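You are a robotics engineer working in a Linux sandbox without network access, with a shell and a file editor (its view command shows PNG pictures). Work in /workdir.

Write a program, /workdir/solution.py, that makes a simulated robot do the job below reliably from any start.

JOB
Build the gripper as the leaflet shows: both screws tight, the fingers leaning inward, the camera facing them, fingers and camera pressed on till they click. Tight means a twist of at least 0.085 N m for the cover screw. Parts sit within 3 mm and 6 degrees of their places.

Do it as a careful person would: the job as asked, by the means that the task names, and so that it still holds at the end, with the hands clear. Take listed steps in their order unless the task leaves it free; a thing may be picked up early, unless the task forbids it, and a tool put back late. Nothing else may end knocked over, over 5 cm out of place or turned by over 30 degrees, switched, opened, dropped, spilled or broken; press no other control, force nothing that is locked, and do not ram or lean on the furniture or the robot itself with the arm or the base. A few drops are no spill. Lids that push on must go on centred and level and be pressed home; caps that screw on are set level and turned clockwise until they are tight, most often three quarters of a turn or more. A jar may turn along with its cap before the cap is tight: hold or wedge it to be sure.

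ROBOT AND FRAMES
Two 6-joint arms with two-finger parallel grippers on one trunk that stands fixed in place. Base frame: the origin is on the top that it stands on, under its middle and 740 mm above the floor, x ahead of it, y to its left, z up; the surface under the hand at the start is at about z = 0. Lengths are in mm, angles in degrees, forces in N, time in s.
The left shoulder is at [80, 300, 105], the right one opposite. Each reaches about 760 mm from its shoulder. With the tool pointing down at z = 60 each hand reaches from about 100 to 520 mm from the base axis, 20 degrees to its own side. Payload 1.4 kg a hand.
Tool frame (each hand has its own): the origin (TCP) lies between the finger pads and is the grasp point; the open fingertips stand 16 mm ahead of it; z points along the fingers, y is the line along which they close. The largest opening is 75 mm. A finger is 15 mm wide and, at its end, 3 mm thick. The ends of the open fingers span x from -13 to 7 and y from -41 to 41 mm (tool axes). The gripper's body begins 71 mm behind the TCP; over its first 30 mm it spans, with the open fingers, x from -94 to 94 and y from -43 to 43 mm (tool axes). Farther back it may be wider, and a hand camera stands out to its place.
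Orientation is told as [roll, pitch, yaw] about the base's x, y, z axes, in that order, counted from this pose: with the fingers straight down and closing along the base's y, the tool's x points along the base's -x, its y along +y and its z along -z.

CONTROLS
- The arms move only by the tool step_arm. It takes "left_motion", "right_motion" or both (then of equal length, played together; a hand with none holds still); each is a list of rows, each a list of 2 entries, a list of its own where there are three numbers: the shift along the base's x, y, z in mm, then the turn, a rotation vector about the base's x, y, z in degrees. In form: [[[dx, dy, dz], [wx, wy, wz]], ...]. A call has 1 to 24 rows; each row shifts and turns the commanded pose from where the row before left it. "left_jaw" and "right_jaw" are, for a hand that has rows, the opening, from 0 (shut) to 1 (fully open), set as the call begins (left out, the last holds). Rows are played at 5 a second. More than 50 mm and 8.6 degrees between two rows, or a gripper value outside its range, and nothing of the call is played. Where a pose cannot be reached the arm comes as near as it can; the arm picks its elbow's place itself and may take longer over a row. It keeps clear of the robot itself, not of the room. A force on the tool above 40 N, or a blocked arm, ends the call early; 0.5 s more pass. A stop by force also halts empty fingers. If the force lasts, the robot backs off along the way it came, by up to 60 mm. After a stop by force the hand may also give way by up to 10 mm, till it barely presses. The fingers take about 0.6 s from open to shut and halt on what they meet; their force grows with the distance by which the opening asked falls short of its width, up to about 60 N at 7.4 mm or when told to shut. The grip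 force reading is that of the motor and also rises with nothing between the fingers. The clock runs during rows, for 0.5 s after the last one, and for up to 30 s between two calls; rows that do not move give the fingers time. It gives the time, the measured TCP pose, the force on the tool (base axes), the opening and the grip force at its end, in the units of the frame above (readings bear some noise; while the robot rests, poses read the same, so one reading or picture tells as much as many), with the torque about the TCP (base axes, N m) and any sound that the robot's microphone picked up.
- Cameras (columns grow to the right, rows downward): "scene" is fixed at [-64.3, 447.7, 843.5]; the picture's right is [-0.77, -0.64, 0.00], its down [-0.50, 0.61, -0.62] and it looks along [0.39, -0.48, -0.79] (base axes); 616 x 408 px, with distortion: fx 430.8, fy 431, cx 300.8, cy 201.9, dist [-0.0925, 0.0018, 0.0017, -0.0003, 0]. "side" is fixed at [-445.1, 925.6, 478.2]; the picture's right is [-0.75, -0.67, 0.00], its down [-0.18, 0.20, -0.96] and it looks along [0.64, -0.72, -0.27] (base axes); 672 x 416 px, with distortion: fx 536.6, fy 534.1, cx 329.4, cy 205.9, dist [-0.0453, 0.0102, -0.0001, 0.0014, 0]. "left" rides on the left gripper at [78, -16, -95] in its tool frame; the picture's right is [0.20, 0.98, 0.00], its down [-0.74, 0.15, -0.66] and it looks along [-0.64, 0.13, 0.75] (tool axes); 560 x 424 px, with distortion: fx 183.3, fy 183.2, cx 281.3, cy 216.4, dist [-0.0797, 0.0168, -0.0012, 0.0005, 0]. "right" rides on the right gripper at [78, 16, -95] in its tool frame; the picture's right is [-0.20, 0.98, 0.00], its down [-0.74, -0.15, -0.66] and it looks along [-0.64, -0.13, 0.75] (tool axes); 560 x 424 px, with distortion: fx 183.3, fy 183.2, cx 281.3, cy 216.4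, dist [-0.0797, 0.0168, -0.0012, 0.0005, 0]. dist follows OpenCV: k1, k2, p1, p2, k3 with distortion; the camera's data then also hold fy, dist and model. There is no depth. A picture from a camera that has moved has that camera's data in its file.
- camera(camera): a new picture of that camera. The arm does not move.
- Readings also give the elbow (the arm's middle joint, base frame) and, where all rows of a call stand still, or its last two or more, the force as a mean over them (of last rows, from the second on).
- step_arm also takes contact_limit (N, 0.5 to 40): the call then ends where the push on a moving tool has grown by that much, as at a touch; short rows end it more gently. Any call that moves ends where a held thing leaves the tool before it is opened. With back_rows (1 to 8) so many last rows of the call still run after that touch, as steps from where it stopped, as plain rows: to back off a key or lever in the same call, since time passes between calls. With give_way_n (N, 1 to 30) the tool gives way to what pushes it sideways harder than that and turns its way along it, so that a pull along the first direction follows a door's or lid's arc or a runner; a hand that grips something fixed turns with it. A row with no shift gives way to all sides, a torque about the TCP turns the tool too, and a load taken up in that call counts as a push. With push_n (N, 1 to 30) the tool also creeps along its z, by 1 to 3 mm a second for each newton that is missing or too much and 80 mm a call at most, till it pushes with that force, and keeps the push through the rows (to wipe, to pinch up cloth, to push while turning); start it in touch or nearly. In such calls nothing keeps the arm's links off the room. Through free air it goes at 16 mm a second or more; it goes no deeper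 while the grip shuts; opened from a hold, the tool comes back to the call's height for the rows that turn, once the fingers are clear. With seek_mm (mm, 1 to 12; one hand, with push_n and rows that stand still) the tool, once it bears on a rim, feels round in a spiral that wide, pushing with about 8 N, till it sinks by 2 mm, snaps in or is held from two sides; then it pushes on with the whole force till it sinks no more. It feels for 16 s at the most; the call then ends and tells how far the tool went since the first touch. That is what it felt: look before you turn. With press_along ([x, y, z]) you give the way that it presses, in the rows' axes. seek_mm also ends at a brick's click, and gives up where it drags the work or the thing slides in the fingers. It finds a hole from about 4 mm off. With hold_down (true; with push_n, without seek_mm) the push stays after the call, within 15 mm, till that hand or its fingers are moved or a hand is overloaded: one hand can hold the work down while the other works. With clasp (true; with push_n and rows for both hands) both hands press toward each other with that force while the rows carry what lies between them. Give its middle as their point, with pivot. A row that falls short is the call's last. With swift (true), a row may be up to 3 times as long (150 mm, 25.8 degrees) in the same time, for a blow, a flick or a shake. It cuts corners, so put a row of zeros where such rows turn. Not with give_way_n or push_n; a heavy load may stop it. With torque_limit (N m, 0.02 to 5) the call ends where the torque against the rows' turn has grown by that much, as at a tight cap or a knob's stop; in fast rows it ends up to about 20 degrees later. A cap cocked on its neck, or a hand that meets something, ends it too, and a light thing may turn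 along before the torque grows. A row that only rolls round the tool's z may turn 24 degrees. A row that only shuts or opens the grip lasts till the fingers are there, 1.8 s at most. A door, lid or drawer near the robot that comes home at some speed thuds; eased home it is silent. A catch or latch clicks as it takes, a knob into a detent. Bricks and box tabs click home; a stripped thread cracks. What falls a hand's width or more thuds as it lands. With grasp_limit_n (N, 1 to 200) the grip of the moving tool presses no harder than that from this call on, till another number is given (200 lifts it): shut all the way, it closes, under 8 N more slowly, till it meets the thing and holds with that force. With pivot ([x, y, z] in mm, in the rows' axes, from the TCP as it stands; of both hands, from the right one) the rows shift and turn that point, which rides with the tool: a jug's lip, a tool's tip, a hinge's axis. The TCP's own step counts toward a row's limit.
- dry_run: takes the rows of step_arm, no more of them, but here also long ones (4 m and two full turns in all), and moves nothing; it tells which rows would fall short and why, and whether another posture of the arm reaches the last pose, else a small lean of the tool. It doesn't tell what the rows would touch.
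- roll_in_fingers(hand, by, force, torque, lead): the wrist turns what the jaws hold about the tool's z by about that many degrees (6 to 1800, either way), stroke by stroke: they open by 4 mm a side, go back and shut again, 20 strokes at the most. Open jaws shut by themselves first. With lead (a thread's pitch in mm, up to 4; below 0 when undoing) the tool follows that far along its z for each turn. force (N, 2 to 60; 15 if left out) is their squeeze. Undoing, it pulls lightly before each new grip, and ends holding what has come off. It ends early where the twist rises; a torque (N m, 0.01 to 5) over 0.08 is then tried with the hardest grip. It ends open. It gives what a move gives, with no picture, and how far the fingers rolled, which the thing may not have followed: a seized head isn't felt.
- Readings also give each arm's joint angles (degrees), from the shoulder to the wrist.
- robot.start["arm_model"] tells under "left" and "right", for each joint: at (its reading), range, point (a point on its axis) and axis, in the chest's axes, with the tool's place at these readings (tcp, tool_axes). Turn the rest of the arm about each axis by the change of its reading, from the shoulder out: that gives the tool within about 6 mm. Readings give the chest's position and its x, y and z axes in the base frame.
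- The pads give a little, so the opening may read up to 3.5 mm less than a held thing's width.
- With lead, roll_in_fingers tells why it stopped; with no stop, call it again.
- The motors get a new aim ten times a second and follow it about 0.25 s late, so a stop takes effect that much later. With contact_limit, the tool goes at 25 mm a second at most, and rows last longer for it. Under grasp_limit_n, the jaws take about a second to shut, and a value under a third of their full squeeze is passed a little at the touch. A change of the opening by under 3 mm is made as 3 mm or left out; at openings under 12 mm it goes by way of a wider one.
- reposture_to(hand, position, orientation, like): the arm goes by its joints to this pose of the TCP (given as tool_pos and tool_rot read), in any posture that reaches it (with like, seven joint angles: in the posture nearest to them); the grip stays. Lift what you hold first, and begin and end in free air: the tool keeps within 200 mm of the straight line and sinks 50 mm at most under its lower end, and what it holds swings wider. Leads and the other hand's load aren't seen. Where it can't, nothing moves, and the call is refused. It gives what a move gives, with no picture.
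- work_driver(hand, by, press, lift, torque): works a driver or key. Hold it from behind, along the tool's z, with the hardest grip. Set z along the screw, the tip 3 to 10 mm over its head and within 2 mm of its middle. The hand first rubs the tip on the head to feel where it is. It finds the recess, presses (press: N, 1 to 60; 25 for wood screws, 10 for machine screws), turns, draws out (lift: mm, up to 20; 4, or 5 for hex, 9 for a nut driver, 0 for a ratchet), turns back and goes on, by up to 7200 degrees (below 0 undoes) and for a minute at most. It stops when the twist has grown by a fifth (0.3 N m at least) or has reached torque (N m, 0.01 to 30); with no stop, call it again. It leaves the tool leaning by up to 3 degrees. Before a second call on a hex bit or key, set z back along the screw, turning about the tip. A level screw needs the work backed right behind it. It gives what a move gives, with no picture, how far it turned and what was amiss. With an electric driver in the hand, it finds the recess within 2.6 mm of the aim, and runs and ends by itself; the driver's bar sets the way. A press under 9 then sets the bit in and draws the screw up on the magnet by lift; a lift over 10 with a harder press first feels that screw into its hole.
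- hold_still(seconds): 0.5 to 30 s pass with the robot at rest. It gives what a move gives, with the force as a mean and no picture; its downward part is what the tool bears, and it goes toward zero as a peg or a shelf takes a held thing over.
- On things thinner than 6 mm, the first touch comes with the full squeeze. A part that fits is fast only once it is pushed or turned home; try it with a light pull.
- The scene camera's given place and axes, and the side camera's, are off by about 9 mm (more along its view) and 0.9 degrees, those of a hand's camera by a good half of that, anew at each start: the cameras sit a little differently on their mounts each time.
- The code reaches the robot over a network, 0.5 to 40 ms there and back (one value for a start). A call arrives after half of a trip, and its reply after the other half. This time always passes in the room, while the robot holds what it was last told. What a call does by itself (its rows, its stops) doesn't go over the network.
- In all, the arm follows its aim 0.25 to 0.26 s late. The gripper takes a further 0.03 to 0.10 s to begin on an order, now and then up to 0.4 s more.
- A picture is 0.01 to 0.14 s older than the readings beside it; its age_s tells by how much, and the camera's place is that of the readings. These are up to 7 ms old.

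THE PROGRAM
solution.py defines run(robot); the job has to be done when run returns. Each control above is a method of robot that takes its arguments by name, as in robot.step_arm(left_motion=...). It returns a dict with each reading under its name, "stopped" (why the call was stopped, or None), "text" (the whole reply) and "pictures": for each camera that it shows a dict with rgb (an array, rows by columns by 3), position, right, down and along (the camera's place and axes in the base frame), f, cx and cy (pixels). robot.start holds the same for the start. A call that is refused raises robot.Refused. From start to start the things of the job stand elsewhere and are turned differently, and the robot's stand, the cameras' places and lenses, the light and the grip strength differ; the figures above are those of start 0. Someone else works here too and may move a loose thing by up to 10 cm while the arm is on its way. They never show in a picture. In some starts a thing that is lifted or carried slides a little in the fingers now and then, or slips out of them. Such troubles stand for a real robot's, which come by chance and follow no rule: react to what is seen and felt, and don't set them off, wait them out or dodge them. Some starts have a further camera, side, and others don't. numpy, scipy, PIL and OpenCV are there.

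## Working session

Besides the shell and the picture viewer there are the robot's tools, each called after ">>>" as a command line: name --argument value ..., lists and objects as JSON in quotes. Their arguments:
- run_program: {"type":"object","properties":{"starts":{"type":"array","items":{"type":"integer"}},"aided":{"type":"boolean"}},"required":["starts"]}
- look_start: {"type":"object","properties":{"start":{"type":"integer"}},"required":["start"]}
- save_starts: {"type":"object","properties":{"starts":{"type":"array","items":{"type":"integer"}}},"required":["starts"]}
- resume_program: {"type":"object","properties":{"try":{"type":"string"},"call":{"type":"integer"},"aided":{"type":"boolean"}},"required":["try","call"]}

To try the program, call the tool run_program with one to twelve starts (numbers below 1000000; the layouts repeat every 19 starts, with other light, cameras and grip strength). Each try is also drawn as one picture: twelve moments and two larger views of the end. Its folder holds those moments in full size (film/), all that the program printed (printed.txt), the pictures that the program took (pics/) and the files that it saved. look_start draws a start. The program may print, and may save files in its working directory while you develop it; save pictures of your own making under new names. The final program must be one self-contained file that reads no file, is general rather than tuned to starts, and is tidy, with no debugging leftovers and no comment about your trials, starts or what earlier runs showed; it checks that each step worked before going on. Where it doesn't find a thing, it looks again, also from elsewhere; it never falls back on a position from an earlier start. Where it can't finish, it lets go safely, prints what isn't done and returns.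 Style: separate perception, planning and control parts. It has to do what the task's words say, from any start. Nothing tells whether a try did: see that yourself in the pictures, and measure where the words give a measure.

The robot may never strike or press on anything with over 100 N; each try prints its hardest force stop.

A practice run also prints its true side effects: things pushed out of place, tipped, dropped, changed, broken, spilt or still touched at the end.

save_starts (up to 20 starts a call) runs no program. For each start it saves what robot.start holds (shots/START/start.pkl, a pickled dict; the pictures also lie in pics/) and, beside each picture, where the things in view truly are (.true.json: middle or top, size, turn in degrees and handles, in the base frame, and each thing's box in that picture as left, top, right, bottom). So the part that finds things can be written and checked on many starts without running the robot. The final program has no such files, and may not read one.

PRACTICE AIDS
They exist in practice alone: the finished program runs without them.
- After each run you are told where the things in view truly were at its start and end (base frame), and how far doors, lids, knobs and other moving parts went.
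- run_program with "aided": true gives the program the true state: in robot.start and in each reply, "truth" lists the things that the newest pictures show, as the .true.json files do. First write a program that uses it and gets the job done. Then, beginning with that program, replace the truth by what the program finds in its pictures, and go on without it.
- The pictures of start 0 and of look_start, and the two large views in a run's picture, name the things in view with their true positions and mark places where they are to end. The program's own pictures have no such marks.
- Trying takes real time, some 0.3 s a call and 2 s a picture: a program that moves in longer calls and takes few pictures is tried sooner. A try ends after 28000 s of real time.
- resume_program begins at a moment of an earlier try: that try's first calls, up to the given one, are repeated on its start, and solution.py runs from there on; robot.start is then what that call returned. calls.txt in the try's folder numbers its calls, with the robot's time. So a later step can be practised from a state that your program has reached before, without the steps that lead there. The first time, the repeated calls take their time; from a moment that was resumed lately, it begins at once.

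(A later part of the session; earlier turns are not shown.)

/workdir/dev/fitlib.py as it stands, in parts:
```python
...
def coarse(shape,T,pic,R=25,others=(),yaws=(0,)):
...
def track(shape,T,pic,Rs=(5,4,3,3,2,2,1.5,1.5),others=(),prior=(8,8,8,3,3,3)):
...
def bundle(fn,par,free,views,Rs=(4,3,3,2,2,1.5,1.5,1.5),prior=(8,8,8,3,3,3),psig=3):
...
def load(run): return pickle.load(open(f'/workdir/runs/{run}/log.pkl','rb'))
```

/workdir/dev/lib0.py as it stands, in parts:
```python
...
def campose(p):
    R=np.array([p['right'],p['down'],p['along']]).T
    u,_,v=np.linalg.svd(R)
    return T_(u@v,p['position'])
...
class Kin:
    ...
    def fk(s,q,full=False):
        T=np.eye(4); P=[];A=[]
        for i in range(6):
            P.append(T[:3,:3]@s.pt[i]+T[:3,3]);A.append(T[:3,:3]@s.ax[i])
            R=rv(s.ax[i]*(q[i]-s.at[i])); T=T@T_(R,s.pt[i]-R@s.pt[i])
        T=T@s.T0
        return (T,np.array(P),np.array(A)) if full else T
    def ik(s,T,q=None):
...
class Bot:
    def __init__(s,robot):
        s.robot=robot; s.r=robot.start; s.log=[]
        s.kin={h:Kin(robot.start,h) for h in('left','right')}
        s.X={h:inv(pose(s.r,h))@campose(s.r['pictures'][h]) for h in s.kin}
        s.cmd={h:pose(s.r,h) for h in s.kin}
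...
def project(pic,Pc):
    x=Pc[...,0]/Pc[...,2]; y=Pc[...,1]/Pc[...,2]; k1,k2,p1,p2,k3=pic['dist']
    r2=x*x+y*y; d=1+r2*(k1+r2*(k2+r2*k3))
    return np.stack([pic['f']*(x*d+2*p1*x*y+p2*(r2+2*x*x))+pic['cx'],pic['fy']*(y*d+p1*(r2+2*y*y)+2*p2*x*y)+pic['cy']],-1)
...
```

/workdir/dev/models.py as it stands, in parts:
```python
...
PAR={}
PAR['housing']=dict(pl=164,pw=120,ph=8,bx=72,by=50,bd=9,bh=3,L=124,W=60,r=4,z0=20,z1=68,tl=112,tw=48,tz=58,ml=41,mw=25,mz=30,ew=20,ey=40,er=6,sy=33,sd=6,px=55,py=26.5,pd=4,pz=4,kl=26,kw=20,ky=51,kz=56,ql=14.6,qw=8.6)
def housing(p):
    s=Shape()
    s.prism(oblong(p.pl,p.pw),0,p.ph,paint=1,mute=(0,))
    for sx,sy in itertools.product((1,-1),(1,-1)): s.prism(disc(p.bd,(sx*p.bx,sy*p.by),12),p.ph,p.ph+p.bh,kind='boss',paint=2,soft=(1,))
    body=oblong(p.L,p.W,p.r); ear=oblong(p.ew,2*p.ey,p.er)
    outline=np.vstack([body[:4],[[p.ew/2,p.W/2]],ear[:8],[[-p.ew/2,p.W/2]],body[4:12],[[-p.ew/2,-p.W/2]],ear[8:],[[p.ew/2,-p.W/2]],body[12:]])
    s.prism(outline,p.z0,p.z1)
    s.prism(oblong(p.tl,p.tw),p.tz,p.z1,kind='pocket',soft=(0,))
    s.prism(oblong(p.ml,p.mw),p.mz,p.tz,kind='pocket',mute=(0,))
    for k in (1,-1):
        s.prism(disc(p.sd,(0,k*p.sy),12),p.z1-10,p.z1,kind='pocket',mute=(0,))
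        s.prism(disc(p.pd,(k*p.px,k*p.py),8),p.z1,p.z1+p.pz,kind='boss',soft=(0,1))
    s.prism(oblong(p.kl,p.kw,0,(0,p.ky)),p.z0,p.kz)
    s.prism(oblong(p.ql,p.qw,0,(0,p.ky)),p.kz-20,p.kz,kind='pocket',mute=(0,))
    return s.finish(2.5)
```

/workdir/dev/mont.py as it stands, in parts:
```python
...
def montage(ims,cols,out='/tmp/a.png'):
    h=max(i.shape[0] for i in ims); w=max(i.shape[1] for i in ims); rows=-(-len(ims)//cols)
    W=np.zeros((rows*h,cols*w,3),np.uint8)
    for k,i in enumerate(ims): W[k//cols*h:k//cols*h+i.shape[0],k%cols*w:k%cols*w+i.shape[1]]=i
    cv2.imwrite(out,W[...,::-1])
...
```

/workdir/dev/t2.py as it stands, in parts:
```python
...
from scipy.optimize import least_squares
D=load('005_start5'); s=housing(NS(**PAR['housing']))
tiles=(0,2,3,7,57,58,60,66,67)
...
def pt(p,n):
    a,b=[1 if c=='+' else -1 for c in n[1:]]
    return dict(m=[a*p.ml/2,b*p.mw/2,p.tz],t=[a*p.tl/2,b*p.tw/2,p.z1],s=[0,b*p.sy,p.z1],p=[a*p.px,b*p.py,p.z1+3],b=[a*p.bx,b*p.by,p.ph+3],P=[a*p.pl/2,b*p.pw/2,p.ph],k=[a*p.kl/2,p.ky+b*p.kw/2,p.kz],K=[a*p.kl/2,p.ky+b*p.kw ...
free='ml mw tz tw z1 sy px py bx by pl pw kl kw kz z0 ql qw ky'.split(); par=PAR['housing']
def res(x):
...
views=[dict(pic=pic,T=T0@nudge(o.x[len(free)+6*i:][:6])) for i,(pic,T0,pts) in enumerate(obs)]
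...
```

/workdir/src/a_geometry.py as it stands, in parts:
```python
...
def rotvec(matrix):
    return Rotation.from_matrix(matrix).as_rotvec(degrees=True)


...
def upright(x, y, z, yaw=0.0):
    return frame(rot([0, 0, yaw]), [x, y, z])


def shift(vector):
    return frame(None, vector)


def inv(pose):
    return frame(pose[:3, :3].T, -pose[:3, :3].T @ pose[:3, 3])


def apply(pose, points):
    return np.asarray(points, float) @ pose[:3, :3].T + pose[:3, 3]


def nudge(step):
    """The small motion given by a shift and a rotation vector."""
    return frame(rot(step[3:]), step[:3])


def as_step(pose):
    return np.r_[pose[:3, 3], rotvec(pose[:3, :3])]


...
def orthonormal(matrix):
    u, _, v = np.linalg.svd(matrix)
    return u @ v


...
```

View /tmp/a.png

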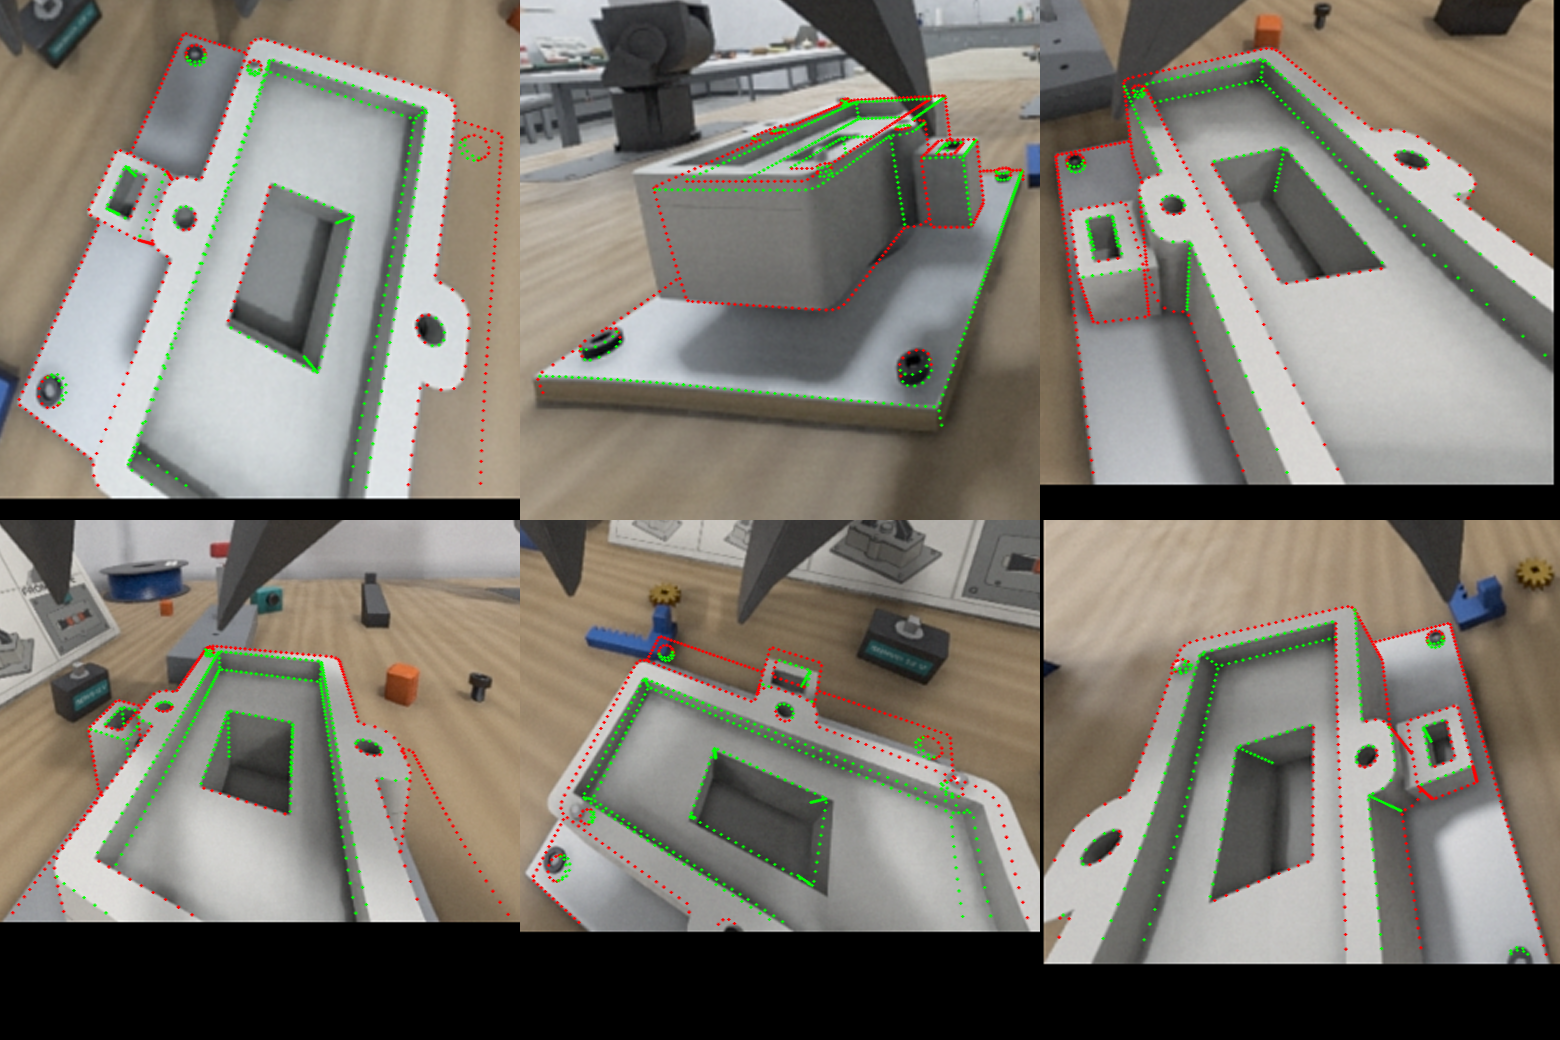

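```bash
cd /workdir/dev; sed -i "s/s.prism(oblong(p.pl,p.pw),0/s.prism(oblong(p.pl,p.pw,0,(0,p.po)),0/; s/(sx\*p.bx,sy\*p.by)/(sx*p.bx,sy*p.by+p.po)/; s/pl=164,pw=120/po=10,pl=164,pw=120/" models.py
sed -i "s/b\*p.by,p.ph+3/b*p.by+p.po,p.ph+3/; s/b\*p.pw\/2,p.ph/b*p.pw\/2+p.po,p.ph/; s/free='ml/free='po ml/" t2.py
python3 t2.py; cat > t3.py <<'E'
from fitlib import *
par,Ts=pickle.load(open('h.pkl','rb')); D=load('005_start5'); s=housing(NS(**par))
known=dict(zip((7,0,58,60,66,67,2),Ts)); views=[]
rng=np.random.default_rng(0)
for i,e in enumerate(D['log']):
    if e['tag']!='housing': continue
    pic=e['pic']; C=campose(pic)
    same=[j for j in known if D['log'][j]['cam']==e['cam']]
    best=(0,)
    for j in same+same:
        Cj=campose(D['log'][j]['pic']); E=known[j]@inv(upright(398,114,0,-90))@Cj  # camera-side error
        for T in (E@inv(C)@upright(398,114,0,-90), inv(C)@Cj@known[j]):
            T=T@nudge(rng.normal(size=6)*[2,2,2,1,1,1]*(j!=i))
            T,sc=coarse(s,T,pic,12); T,inl,rms,H=track(s,T,pic,(8,6,5,4,3,3,2,2,1.5))
            if inl>best[0]: best=(inl,T)
        if best[0]>.7: break
    print(i,round(best[0],2),end='; ')
    if best[0]>.5: views.append(dict(pic=pic,T=best[1],i=i)); known[i]=best[1]
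print()
par=bundle(housing,par,[f for f in par if f not in('ph','L','mz')],views,Rs=(3,2,2,1.5,1.5,1.5))
pickle.dump((par,{v['i']:(v['T'],v['H']) for v in views}),open('h2.pkl','wb'))
for v in views:
    e=D['log'][v['i']]; print(v['i'],e['cam'],as_step(inv(upright(398,114,0,0))@campose(v['pic'])@v['T']@upright(0,0,0,90)).round(1),np.array(e['r'][e['cam']+'_joint angles'])[[0,1,3,4,5,6]])
E
python3 t3.py
```

```text
{'po': 9.7, 'ml': 41.1, 'mw': 25.6, 'tz': 46.6, 'tw': 51.6, 'z1': 57.1, 'sy': 34.6, 'px': 51.3, 'py': 29.0, 'bx': 67.7, 'by': 50.4, 'pl': 154.0, 'pw': 117.8, 'kl': 21.7, 'kw': 18.4, 'kz': 46.4, 'z0': 19.1, 'ql': 14.1, 'qw': 7.6, 'ky': 55.4} 1.6685323002722254
[-12.7   3.8   8.6   8.3   1.9   2.5]
[-18.    5.2  25.2   7.1   3.4  -3.4]
[ 10.2 -20.3   4.5   3.1  -1.4   0.5]
[ 7.5 -5.   8.7  3.5  0.2  4.6]
[ 5.7 -9.   0.5 -0.9 -3.2 -0.2]
[-0.5 -4.1  7.3  6.2 -2.9 -1.2]
[-30.4   5.6   4.9   3.5   0.5  -3.8]
po=11.54(0.17) pl=150.29(0.34) pw=117.89(0.32) bx=66.88(0.24) by=49.45(0.22) bd=9.23(0.27) bh=4.81(0.33) W=56.90(0.14) r=-1.23(0.16) z0=19.50(0.28) z1=58.15(0.20) tl=111.28(0.18) tw=49.76(0.12) tz=47.37(0.22) ml=41.60(0.18) mw=25.50(0.13) ew=20.83(0.39) ey=39.93(0.16) er=7.81(0.64) sy=33.38(0.13) sd=6.58(0.19) px=50.73(0.19) py=29.36(0.19) pd=4.26(0.25) pz=2.29(0.27) kl=22.64(0.20) kw=18.32(0.19) ky=54.78(0.13) kz=46.54(0.23) ql=14.59(0.32) qw=8.62(0.19)
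inl [0.56 0.52 0.81 0.43 0.71 0.7  0.48] rms 0.25
0 0.3; 1 0.27; 2 0.19; 3 0.37; 4 0.26; 5 0.29; 6 0.23; 7 0.37; 57 0.4; 58 0.5; 59 0.28; 60 0.49; 61 0.44; 62 0.26; 63 0.32; 64 0.27; 65 0.36; 66 0.4; 67 0.48; 68 0.43; 69 0.32; 70 0.48; 
po=11.54(3.00) pl=150.29(3.00) pw=117.89(3.00) bx=66.88(3.00) by=49.45(3.00) bd=9.23(3.00) bh=4.81(3.00) W=56.90(3.00) r=-1.23(3.00) z0=19.50(3.00) z1=58.15(3.00) tl=111.28(3.00) tw=49.76(3.00) tz=47.37(3.00) ml=41.60(3.00) mw=25.50(3.00) ew=20.83(3.00) ey=39.93(3.00) er=7.81(3.00) sy=33.38(3.00) sd=6.58(3.00) px=50.73(3.00) py=29.36(3.00) pd=4.26(3.00) pz=2.29(3.00) kl=22.64(3.00) kw=18.32(3.00) ky=54.78(3.00) kz=46.54(3.00) ql=14.59(3.00) qw=8.62(3.00)
inl [] rms nan
numpy/_core/fromnumeric.py:3860: RuntimeWarning: Mean of empty slice.
  return _methods._mean(a, axis=axis, dtype=dtype,
numpy/_core/_methods.py:144: RuntimeWarning: invalid value encountered in scalar divide
  ret = ret.dtype.type(ret / rcount)
```

```bash
cd /workdir/dev; sed -i "s/s=housing(NS(\*\*PAR\['housing'\]))/s=housing(NS(**{**PAR['housing'],'po':0}))/" t2.py; python3 t2.py; python3 t3.py
```

```text
{'po': 9.9, 'ml': 40.8, 'mw': 24.5, 'tz': 52.1, 'tw': 49.0, 'z1': 62.4, 'sy': 32.7, 'px': 51.0, 'py': 27.3, 'bx': 70.5, 'by': 50.7, 'pl': 160.8, 'pw': 119.2, 'kl': 21.9, 'kw': 18.6, 'kz': 51.6, 'z0': 21.8, 'ql': 14.1, 'qw': 7.7, 'ky': 54.0} 1.2465450707064998
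[-11.4 -11.1  -3.1   2.3   2.1   1.2]
[-32.5 -18.4   7.8   2.8   2.5   1.4]
[  8.9 -19.6   1.2   2.   -1.5  -0.4]
[  7.6 -17.1   7.6   1.1  -1.2  -0.4]
[  1.9 -10.9   0.3   0.7  -2.    1.1]
[ -2.6 -10.7  -1.2   3.1  -2.7   0.3]
[-32.6 -10.    7.4   1.6   2.5   1.4]
po=9.06(0.06) pl=158.97(0.19) pw=121.30(0.15) bx=70.04(0.10) by=51.07(0.10) bd=8.54(0.12) bh=3.97(0.19) W=63.04(0.06) r=3.79(0.17) z0=20.09(0.13) z1=62.71(0.12) tl=111.05(0.09) tw=47.85(0.05) tz=52.22(0.12) ml=40.58(0.08) mw=24.62(0.06) ew=22.07(0.15) ey=39.99(0.06) er=5.78(0.22) sy=32.04(0.06) sd=6.29(0.07) px=50.09(0.14) py=27.58(0.10) pd=4.09(0.17) pz=3.19(0.21) kl=22.17(0.12) kw=18.24(0.16) ky=53.03(0.08) kz=52.22(0.13) ql=14.24(0.16) qw=8.32(0.12)
inl [0.93 0.9  0.94 0.98 0.95 0.95 0.97] rms 0.14
0 0.73; 1 0.72; 2 0.85; 3 0.67; 4 0.79; 5 0.82; 6 0.86; 7 0.86; 57 0.66; 58 0.75; 59 0.74; 60 0.87; 61 0.76; 62 0.73; 63 0.75; 64 0.84; 65 0.88; 66 0.86; 67 0.8; 68 0.82; 69 0.83; 70 0.85; 
po=9.08(0.04) pl=159.07(0.09) pw=121.25(0.09) bx=69.96(0.06) by=50.99(0.06) bd=8.50(0.08) bh=3.94(0.09) W=62.99(0.04) r=3.84(0.08) z0=20.09(0.06) z1=62.55(0.06) tl=110.99(0.05) tw=47.79(0.04) tz=52.08(0.06) ml=40.53(0.05) mw=24.61(0.04) ew=22.06(0.07) ey=39.95(0.03) er=5.71(0.11) sy=32.00(0.04) sd=6.33(0.05) px=49.94(0.05) py=27.53(0.04) pd=4.08(0.07) pz=3.32(0.07) kl=22.15(0.09) kw=18.24(0.11) ky=52.96(0.05) kz=52.10(0.07) ql=14.22(0.14) qw=8.32(0.10)
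inl [0.9  0.88 0.98 0.8  0.96 0.93 0.98 0.89 0.85 0.94 0.89 0.97 0.95 0.94
 0.95 0.98 0.96 0.95 0.95 0.96 0.95 0.97] rms 0.16
0 right [-17.5  31.9   8.4   2.8  -2.8   1.1] [ 37.9  56.2  34.7  61.4  54.1 -60.8]
1 right [-23.2  36.4  10.8   3.3  -2.4   1.4] [ 41.6  46.4  52.9  48.7  58.4 -51.2]
2 right [-9.9 31.9  8.5  2.9 -2.1  1. ] [ 52.7  60.5  23.6  63.4 103.6 -12.4]
3 right [-10.7  22.   16.4   2.3  -2.4   0.5] [ 48.9  20.9 102.3   4.4 107.8  -5.4]
4 right [-13.8  25.7  10.2   3.2  -1.4   1.2] [ 58.6  45.9  55.9  52.2 134.2  26.2]
5 right [-7.5 17.9 13.2  2.5 -2.2  0.5] [ 50.3  27.5  86.6  26.3 114.1  35.1]
6 right [-8.7 23.2  8.6  2.8 -2.   0.9] [ 55.8  52.8  40.5  48.6 110.1  39.6]
7 right [-10.7  11.7  -1.2   2.4  -2.4   0.8] [37.9 51.4 40.4 72.7 84.3 90.1]
57 left [-17.9  -1.5   3.1  -1.6  -2.4  -0.4] [  14.6   36.1   71.1   70.3   40.4 -107.5]
58 left [-19.3  -8.5   2.9  -2.4  -1.3  -0.5] [ 33.6  20.9  88.7  45.5  83.3 -68.2]
59 left [-17.7  -2.6  11.9  -1.8  -2.   -1. ] [ 20.9  -0.5 124.8  10.9  57.8 -47.7]
60 left [-17.   -7.5   8.6  -2.2  -1.6  -1. ] [ 26.1   6.5 107.3  28.1  71.6 -43. ]
61 left [-15.2  -0.8   8.1  -2.   -2.2  -0.9] [ 16.9  15.4 103.1  23.   58.6 -39. ]
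62 left [-16.3  -5.3  11.2  -2.2  -1.9  -1.2] [ 23.7   1.2 120.9  12.3  74.2 -19.1]
63 left [-18.  -12.6   6.9  -3.4  -1.   -1.1] [ 42.    4.1 117.7  15.  114.7  -4.9]
64 left [-13.9  -3.6   9.2  -2.6  -2.1  -1.2] [ 21.7   9.3 112.5  15.5  73.9   9.4]
65 left [-13.5  -5.9   6.2  -2.9  -1.8  -0.8] [ 30.5  13.4 100.5  31.9 106.2  26. ]
66 left [-10.4  -1.9   2.4  -2.7  -2.1   0.2] [ 19.7  28.8  74.   70.8 101.8  35.1]
67 left [-10.5   2.5   0.3  -2.6  -2.8   0.1] [12.8 35.3 68.2 68.1 87.9 69.8]
68 left [-12.2  -1.5   4.3  -2.8  -2.5  -0.3] [ 23.5  19.6  87.5  64.1 111.4  80. ]
69 left [-16.   -3.4   3.1  -3.1  -1.8  -0.5] [ 36.3  26.6  85.3  57.2 139.   84.1]
70 left [-17.2  -1.3   5.3  -3.   -1.7  -0.1] [ 35.9  16.9  98.3  67.8 136.8 102.5]
```

```bash
cd /workdir/dev; cat > t4.py <<'E'
from fitlib import *
from lib0 import Kin
from scipy.optimize import least_squares
np.set_printoptions(suppress=True,linewidth=170)
par,V=pickle.load(open('h2.pkl','rb')); D=load('005_start5'); st=D['start']
K={h:Kin(st,h) for h in('left','right')}
X={h:np.mean([inv(toolpose(e['r'],h))@campose(e['pic']) for e in D['log'] if e['cam']==h],0) for h in K}
for h in K: X[h][:3,:3]=orthonormal(X[h][:3,:3]); print(h,X[h][:3,3],rotvec(X[h][:3,:3]))
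def torques(k,q):
    T,P,A=k.fk(q,True)
    masses=[(1,(P[1]+P[2])/2,1.4),(2,(P[2]+P[3])/2,1.0),(3,(P[3]+P[4])/2,.45),(4,P[5],.4),(5,apply(T,[-35,0,-95]),.65)]
    return np.array([sum(np.cross(c-P[j],[0,0,-9.81*m])@A[j] for l,c,m in masses if l>=j) for j in range(6)])/1000
data=[]
for i,(T,H) in V.items():
    e=D['log'][i]; h=e['cam']; q=np.array(e['r'][h+'_joint angles'])[[0,1,3,4,5,6]]
    Tt=campose(e['pic'])@inv(X[h]); q2,_=K[h].ik(Tt,q); print(i,(q2-q).round(2),torques(K[h],q).round(2))
    data.append((h,q2,torques(K[h],q),T))
def res(x,flex,full=False):
    r=[]; Hh=upright(x[0],x[1],0,x[2])
    for h,q,tau,T in data:
        p=x[3:][:18] if h=='left' else x[21:]
        C=K[h].fk(q+p[:6]+flex*p[6:12]*tau)@X[h]@nudge(p[12:])
        r.append(as_step(inv(Hh)@C@T@shift([0,0,50])@shift([0,0,-50])))
        r[-1]=as_step(shift([0,0,-50])@inv(Hh)@C@T@shift([0,0,50]))
    r=np.array(r)
    if full: return r
    pri=np.tile(np.r_[[2]*6,[.3,.3,.3,1,2,3],4,4,4,.5,.5,.5],2)
    return np.r_[(r/[.3,.3,.3,.15,.15,.15]).ravel(),x[3:]/pri]
for flex in(0,1):
    o=least_squares(res,np.r_[398,114,-90,np.zeros(36)],args=(flex,)); print(o.x[:3],'\n',o.x[3:].reshape(6,6).round(2)); r=res(o.x,flex,True); print(r.std(0).round(2))
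print(r.round(2))
E
python3 t4.py
```

```text
left [ 77.96164539 -16.24758759 -95.00612958] [-34.36521617 -28.02779686  74.70741572]
right [ 77.70339729  16.20173339 -94.44852287] [-29.48180391 -36.30928345  96.80797759]
0 [-0.    0.51 -1.02  0.54  0.07 -0.01] [ 0.   12.43  5.55  0.72  0.27  0.01]
1 [-0.05  0.33 -0.56  0.31  0.03 -0.1 ] [ 0.   11.75  5.75  0.81  0.23  0.01]
2 [-0.01  0.63 -1.33  0.65 -0.01 -0.03] [ 0.   12.71  5.49  0.83 -0.13  0.02]
3 [ 0.02  0.08 -0.11  0.01  0.07 -0.04] [ 0.    8.82  5.87  1.2  -0.11  0.02]
4 [-0.03  0.19 -0.31  0.13  0.01  0.01] [ 0.   11.53  5.58  0.63 -0.36  0.02]
5 [-0.01  0.11 -0.2  -0.02  0.06 -0.05] [ 0.    9.67  5.84  0.97 -0.16 -0.01]
6 [-0.03  0.28 -0.51  0.22  0.08 -0.01] [ 0.   12.42  5.82  0.96 -0.13 -0.01]
7 [-0.01  0.19 -0.28  0.07  0.04  0.04] [ 0.   11.81  5.33  0.49  0.11 -0.02]
57 [ 0.02 -0.13  0.3  -0.3   0.09  0.04] [0.   9.99 5.1  0.16 0.42 0.02]
58 [-0.02 -0.05  0.12 -0.09  0.02 -0.04] [0.   8.58 5.62 0.7  0.01 0.02]
59 [-0.02 -0.1   0.07 -0.05  0.03 -0.08] [0.   5.62 5.69 1.06 0.2  0.02]
60 [ 0.1  -0.01  0.03 -0.12  0.03  0.07] [0.   6.77 5.84 0.96 0.12 0.01]
61 [-0.01 -0.01  0.09 -0.11  0.07 -0.06] [0.   7.92 5.72 0.94 0.22 0.  ]
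62 [ 0.05 -0.05  0.06 -0.06  0.08  0.02] [0.   5.97 5.79 1.1  0.1  0.  ]
63 [ 0.07  0.03  0.04 -0.04  0.04 -0.02] [ 0.    6.32  5.73  1.02 -0.18  0.02]
64 [ 0.02 -0.06  0.09 -0.1  -0.04 -0.04] [ 0.    7.08  5.74  1.04  0.13 -0.02]
65 [-0.02  0.02  0.11 -0.15  0.02 -0.01] [ 0.    7.67  5.75  0.87 -0.12 -0.  ]
66 [ 0.01 -0.08  0.11 -0.14 -0.01 -0.03] [ 0.    9.15  5.16  0.21 -0.09  0.01]
67 [ 0.03 -0.14  0.24 -0.22 -0.03  0.02] [ 0.   10.03  5.24  0.29  0.07 -0.01]
68 [ 0.04 -0.1   0.19 -0.19  0.   -0.07] [ 0.    8.03  5.25  0.31 -0.16 -0.  ]
69 [ 0.02 -0.12  0.13 -0.2  -0.03 -0.04] [ 0.    8.95  5.24  0.34 -0.4  -0.01]
70 [ 0.05 -0.11  0.22 -0.19 -0.07  0.01] [ 0.    7.29  4.88  0.03 -0.39 -0.01]
[367.81953671 124.10863307 -89.5297801 ] 
 [[ -0.07  -0.5    1.26   2.15   1.45   0.12]
 [ -0.     0.    -0.    -0.     0.    -0.  ]
 [  1.01  -2.75  -3.21  -0.23   0.44   0.35]
 [  0.16   1.22  -1.36   3.67   0.51   0.44]
 [  0.    -0.     0.    -0.    -0.     0.  ]
 [ -0.49  -3.64 -12.76   0.19   0.03   0.05]]
[1.26 1.34 0.47 0.12 0.19 0.22]
[366.90744123 123.59893589 -89.65693932] 
 [[  0.05  -1.07   1.33   2.22   1.39   0.07]
 [ -0.     0.05  -0.03   0.44   0.6    1.8 ]
 [  1.09  -3.98  -2.47  -0.41   0.46   0.36]
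 [  0.17   0.71  -0.21   3.79   0.54   0.51]
 [ -0.     0.02  -0.11  -0.37   0.     6.86]
 [ -0.24  -3.9  -13.06   0.2   -0.     0.01]]
[1.15 1.34 0.45 0.12 0.18 0.22]
[[ 1.42  1.61 -1.13 -0.1  -0.01  0.24]
 [-2.57 -3.63  0.43 -0.32  0.41  0.56]
 [ 0.63  0.81  1.15  0.01 -0.09  0.02]
 [ 2.32  2.63 -0.07  0.06 -0.06 -0.5 ]
 [-1.66 -3.06 -0.83 -0.24  0.31  0.3 ]
 [ 1.04  1.76  0.35  0.08 -0.11 -0.28]
 [-0.64 -0.81  0.03  0.07 -0.03  0.15]
 [-0.06  0.68  0.19 -0.39 -0.02  0.14]
 [ 0.74  0.53 -0.39  0.11  0.17 -0.25]
 [-0.28  0.5   0.25 -0.01 -0.06 -0.13]
 [-1.07  0.2   0.2  -0.06 -0.02  0.14]
 [ 0.42 -0.31 -0.04 -0.08 -0.04 -0.08]
 [-1.02  0.49 -0.05 -0.01 -0.05  0.1 ]
 [ 0.33 -0.63  0.05 -0.04 -0.01 -0.05]
 [ 1.71 -0.03 -0.51 -0.09 -0.53 -0.19]
 [ 0.8  -0.82  0.16 -0.05 -0.09 -0.06]
 [ 0.06 -0.56 -0.12 -0.03  0.12  0.04]
 [-1.34  0.43 -0.06 -0.07  0.18  0.12]
 [-0.09  0.2   0.14 -0.21  0.04  0.06]
 [ 0.34 -0.31 -0.23  0.04  0.1  -0.19]
 [ 0.33  0.15  0.4  -0.01 -0.07 -0.14]
 [-1.42  0.16  0.28 -0.07 -0.04 -0.01]]
```

```bash
cd /workdir/dev; cat > t1.py <<'E'
from fitlib import *
D=load('004_start0')
def crop(pic):
    im=(255*(pic['rgb'][170:400,110:430]/255.)**(1/1.8)).astype(np.uint8); im=cv2.resize(im,None,fx=3,fy=3,interpolation=cv2.INTER_CUBIC)
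    for x in range(120,430,20): cv2.putText(im,str(x),(int((x-110+.5)*3)-12,12),0,.4,(255,0,0),1); cv2.line(im,(int((x-110+.5)*3),14),(int((x-110+.5)*3),22),(255,0,0))
    for y in range(180,400,20): cv2.putText(im,str(y),(10,int((y-170+.5)*3)+4),0,.4,(255,0,0),1); cv2.line(im,(0,int((y-170+.5)*3)),(8,int((y-170+.5)*3)),(255,0,0))
    return im
montage([crop(D['log'][4]['pic']),crop(D['log'][0]['pic']),crop(D['log'][3]['pic']),crop(D['start']['pictures']['right'])],2)
E
python3 t1.py
```

```text
(no output)
```

View /tmp/a.png

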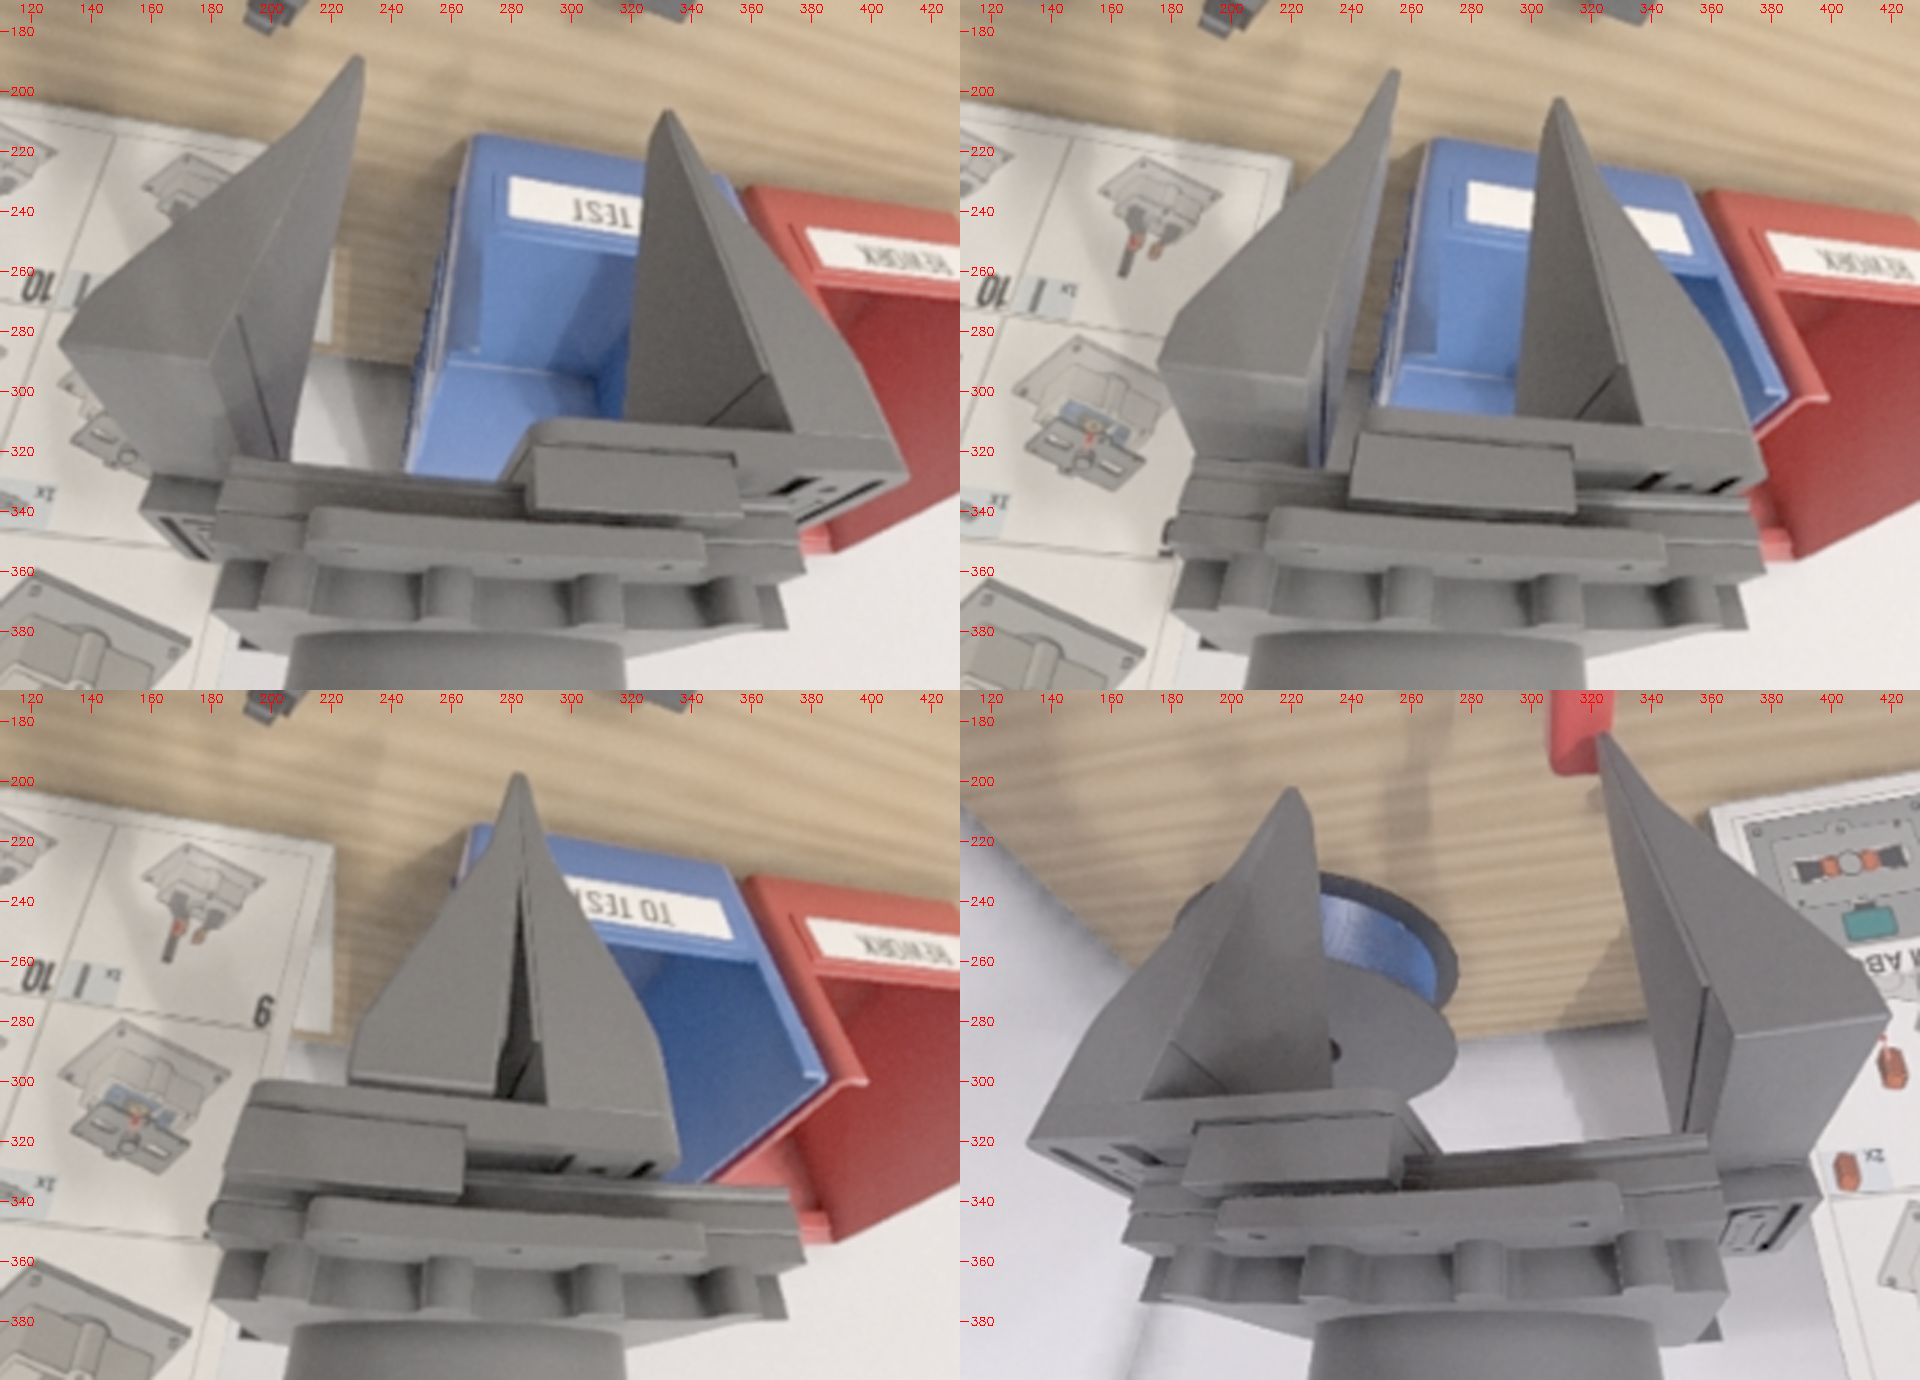

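```bash
cd /workdir/dev; cat > t5.py <<'E'
from fitlib import *
from scipy.optimize import least_squares
np.set_printoptions(suppress=True,linewidth=170)
D=load('004_start0'); pic=D['log'][0]['pic']
X=np.mean([inv(toolpose(e['r'],'left'))@campose(e['pic']) for e in D['log']],0); print(X.round(4))
pts=dict(Atip=[(358,55),(1394,68),(518,773)],Aknee=[(297,125),(1352,140),(492,840)],Aup=[(76,312),(1175,312),(361,1019)],Aout=[(59,346),(1159,364),(348,1071)],Ain=[(208,364),(1307,377),(494,1085)],Apad=[(239,315),(1325,330)],
Btip=[(668,110),(1559,97),(521,773)],Bknee=[(718,175),(1596,165),(548,838)],Bfar=[(650,147),(1542,130)],Bout=[(858,363),(1724,350),(657,1040)],Bbase=[(908,472),(1765,465),(680,1155)],Bbin=[(797,432),(1641,425),(547,1105)],Bpad=[(765,375),(1622,365),(535,1042)],Bbar=[(533,423),(1375,405),(255,1080)],Bblock=[(533,511),(1351,500)])
for n,p in pts.items():
    uv=np.array([(110+(x%960)/3-.33,170+(y%690)/3-.33) for x,y in p]); sg=-1 if n[0]=='A' else 1
    f=lambda P:(project(pic,apply(inv(X),[P+[0,sg*o/2,0] for o in (74.9,38,0)[:len(p)]]))-uv).ravel()
    o=least_squares(f,np.array([0,0,-30.])); print(n,o.x.round(1),o.fun.std().round(2))
D=load('006_start0'); ims=[]
for e in D['log']:
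    if e['tag']=='gripper':
        T=inv(campose(e['pic']))@toolpose(e['r'],'left'); im=(255*(e['pic']['rgb']/255.)**(1/1.7)).astype(np.uint8)
        c=project(e['pic'],apply(T,[-10,0,-80])); s=3.3; M=np.array([[-s,0,300+s*c[0]],[0,-s,300+s*c[1]]]); im=cv2.warpAffine(im,M,(600,600),flags=cv2.INTER_CUBIC)
        def line(P,col):
            uv=project(e['pic'],apply(T,P))@M[:,:2].T+M[:,2]; cv2.polylines(im,[uv.astype(np.int32)],False,col,1,cv2.LINE_AA)
        for y,col in((-38,(255,0,0)),(38,(0,255,0))):
            line([[5,y,16],[-8,y,16],[-40,y,-40],[-90,y,-66],[0,y,-66],[5,y,16]],col)
        line([[-44,0,-70],[-44,0,-240]],(0,255,255)); line([[78,-16,-95],[-20,0,-140]],(255,255,0))
        line([[-90,-45,-100],[-90,45,-100],[0,45,-100],[0,-45,-100],[-90,-45,-100]],(255,0,255))
        ims.append(im)
montage([ims[i] for i in(0,1,2,3,5,6)],3)
E
python3 t5.py
```

```text
[[  0.2025  -0.739   -0.6426  77.68  ]
 [  0.9793   0.1526   0.1331 -15.9909]
 [ -0.0003  -0.6562   0.7546 -94.9113]
 [  0.       0.       0.       1.    ]]
Atip [ 4.5 -0.4 12. ] 0.46
Aknee [  5.5  -5.9 -15.2] 0.6
Aup [  6.2 -22.9 -56.9] 2.25
Aout [  3.2 -23.5 -62. ] 0.42
Ain [  4.7  -4.  -62.3] 0.67
Apad [  0.2  -3.8 -52.6] 0.09
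Btip [ 3.9  0.9 12.6] 0.25
Bknee [  6.2   5.6 -12.3] 0.34
Bfar [-6.4 -0.5 10.5] 0.71
Bout [  2.6  22.7 -51.4] 0.89
Bbase [  2.9  22.7 -69.2] 0.62
Bbin [  5.6   3.3 -65. ] 0.17
Bpad [  4.4   2.4 -55.6] 0.67
Bbar [  2.  -34.4 -64.1] 1.85
Bblock [ -2.3 -34.5 -74.4] 0.17
```

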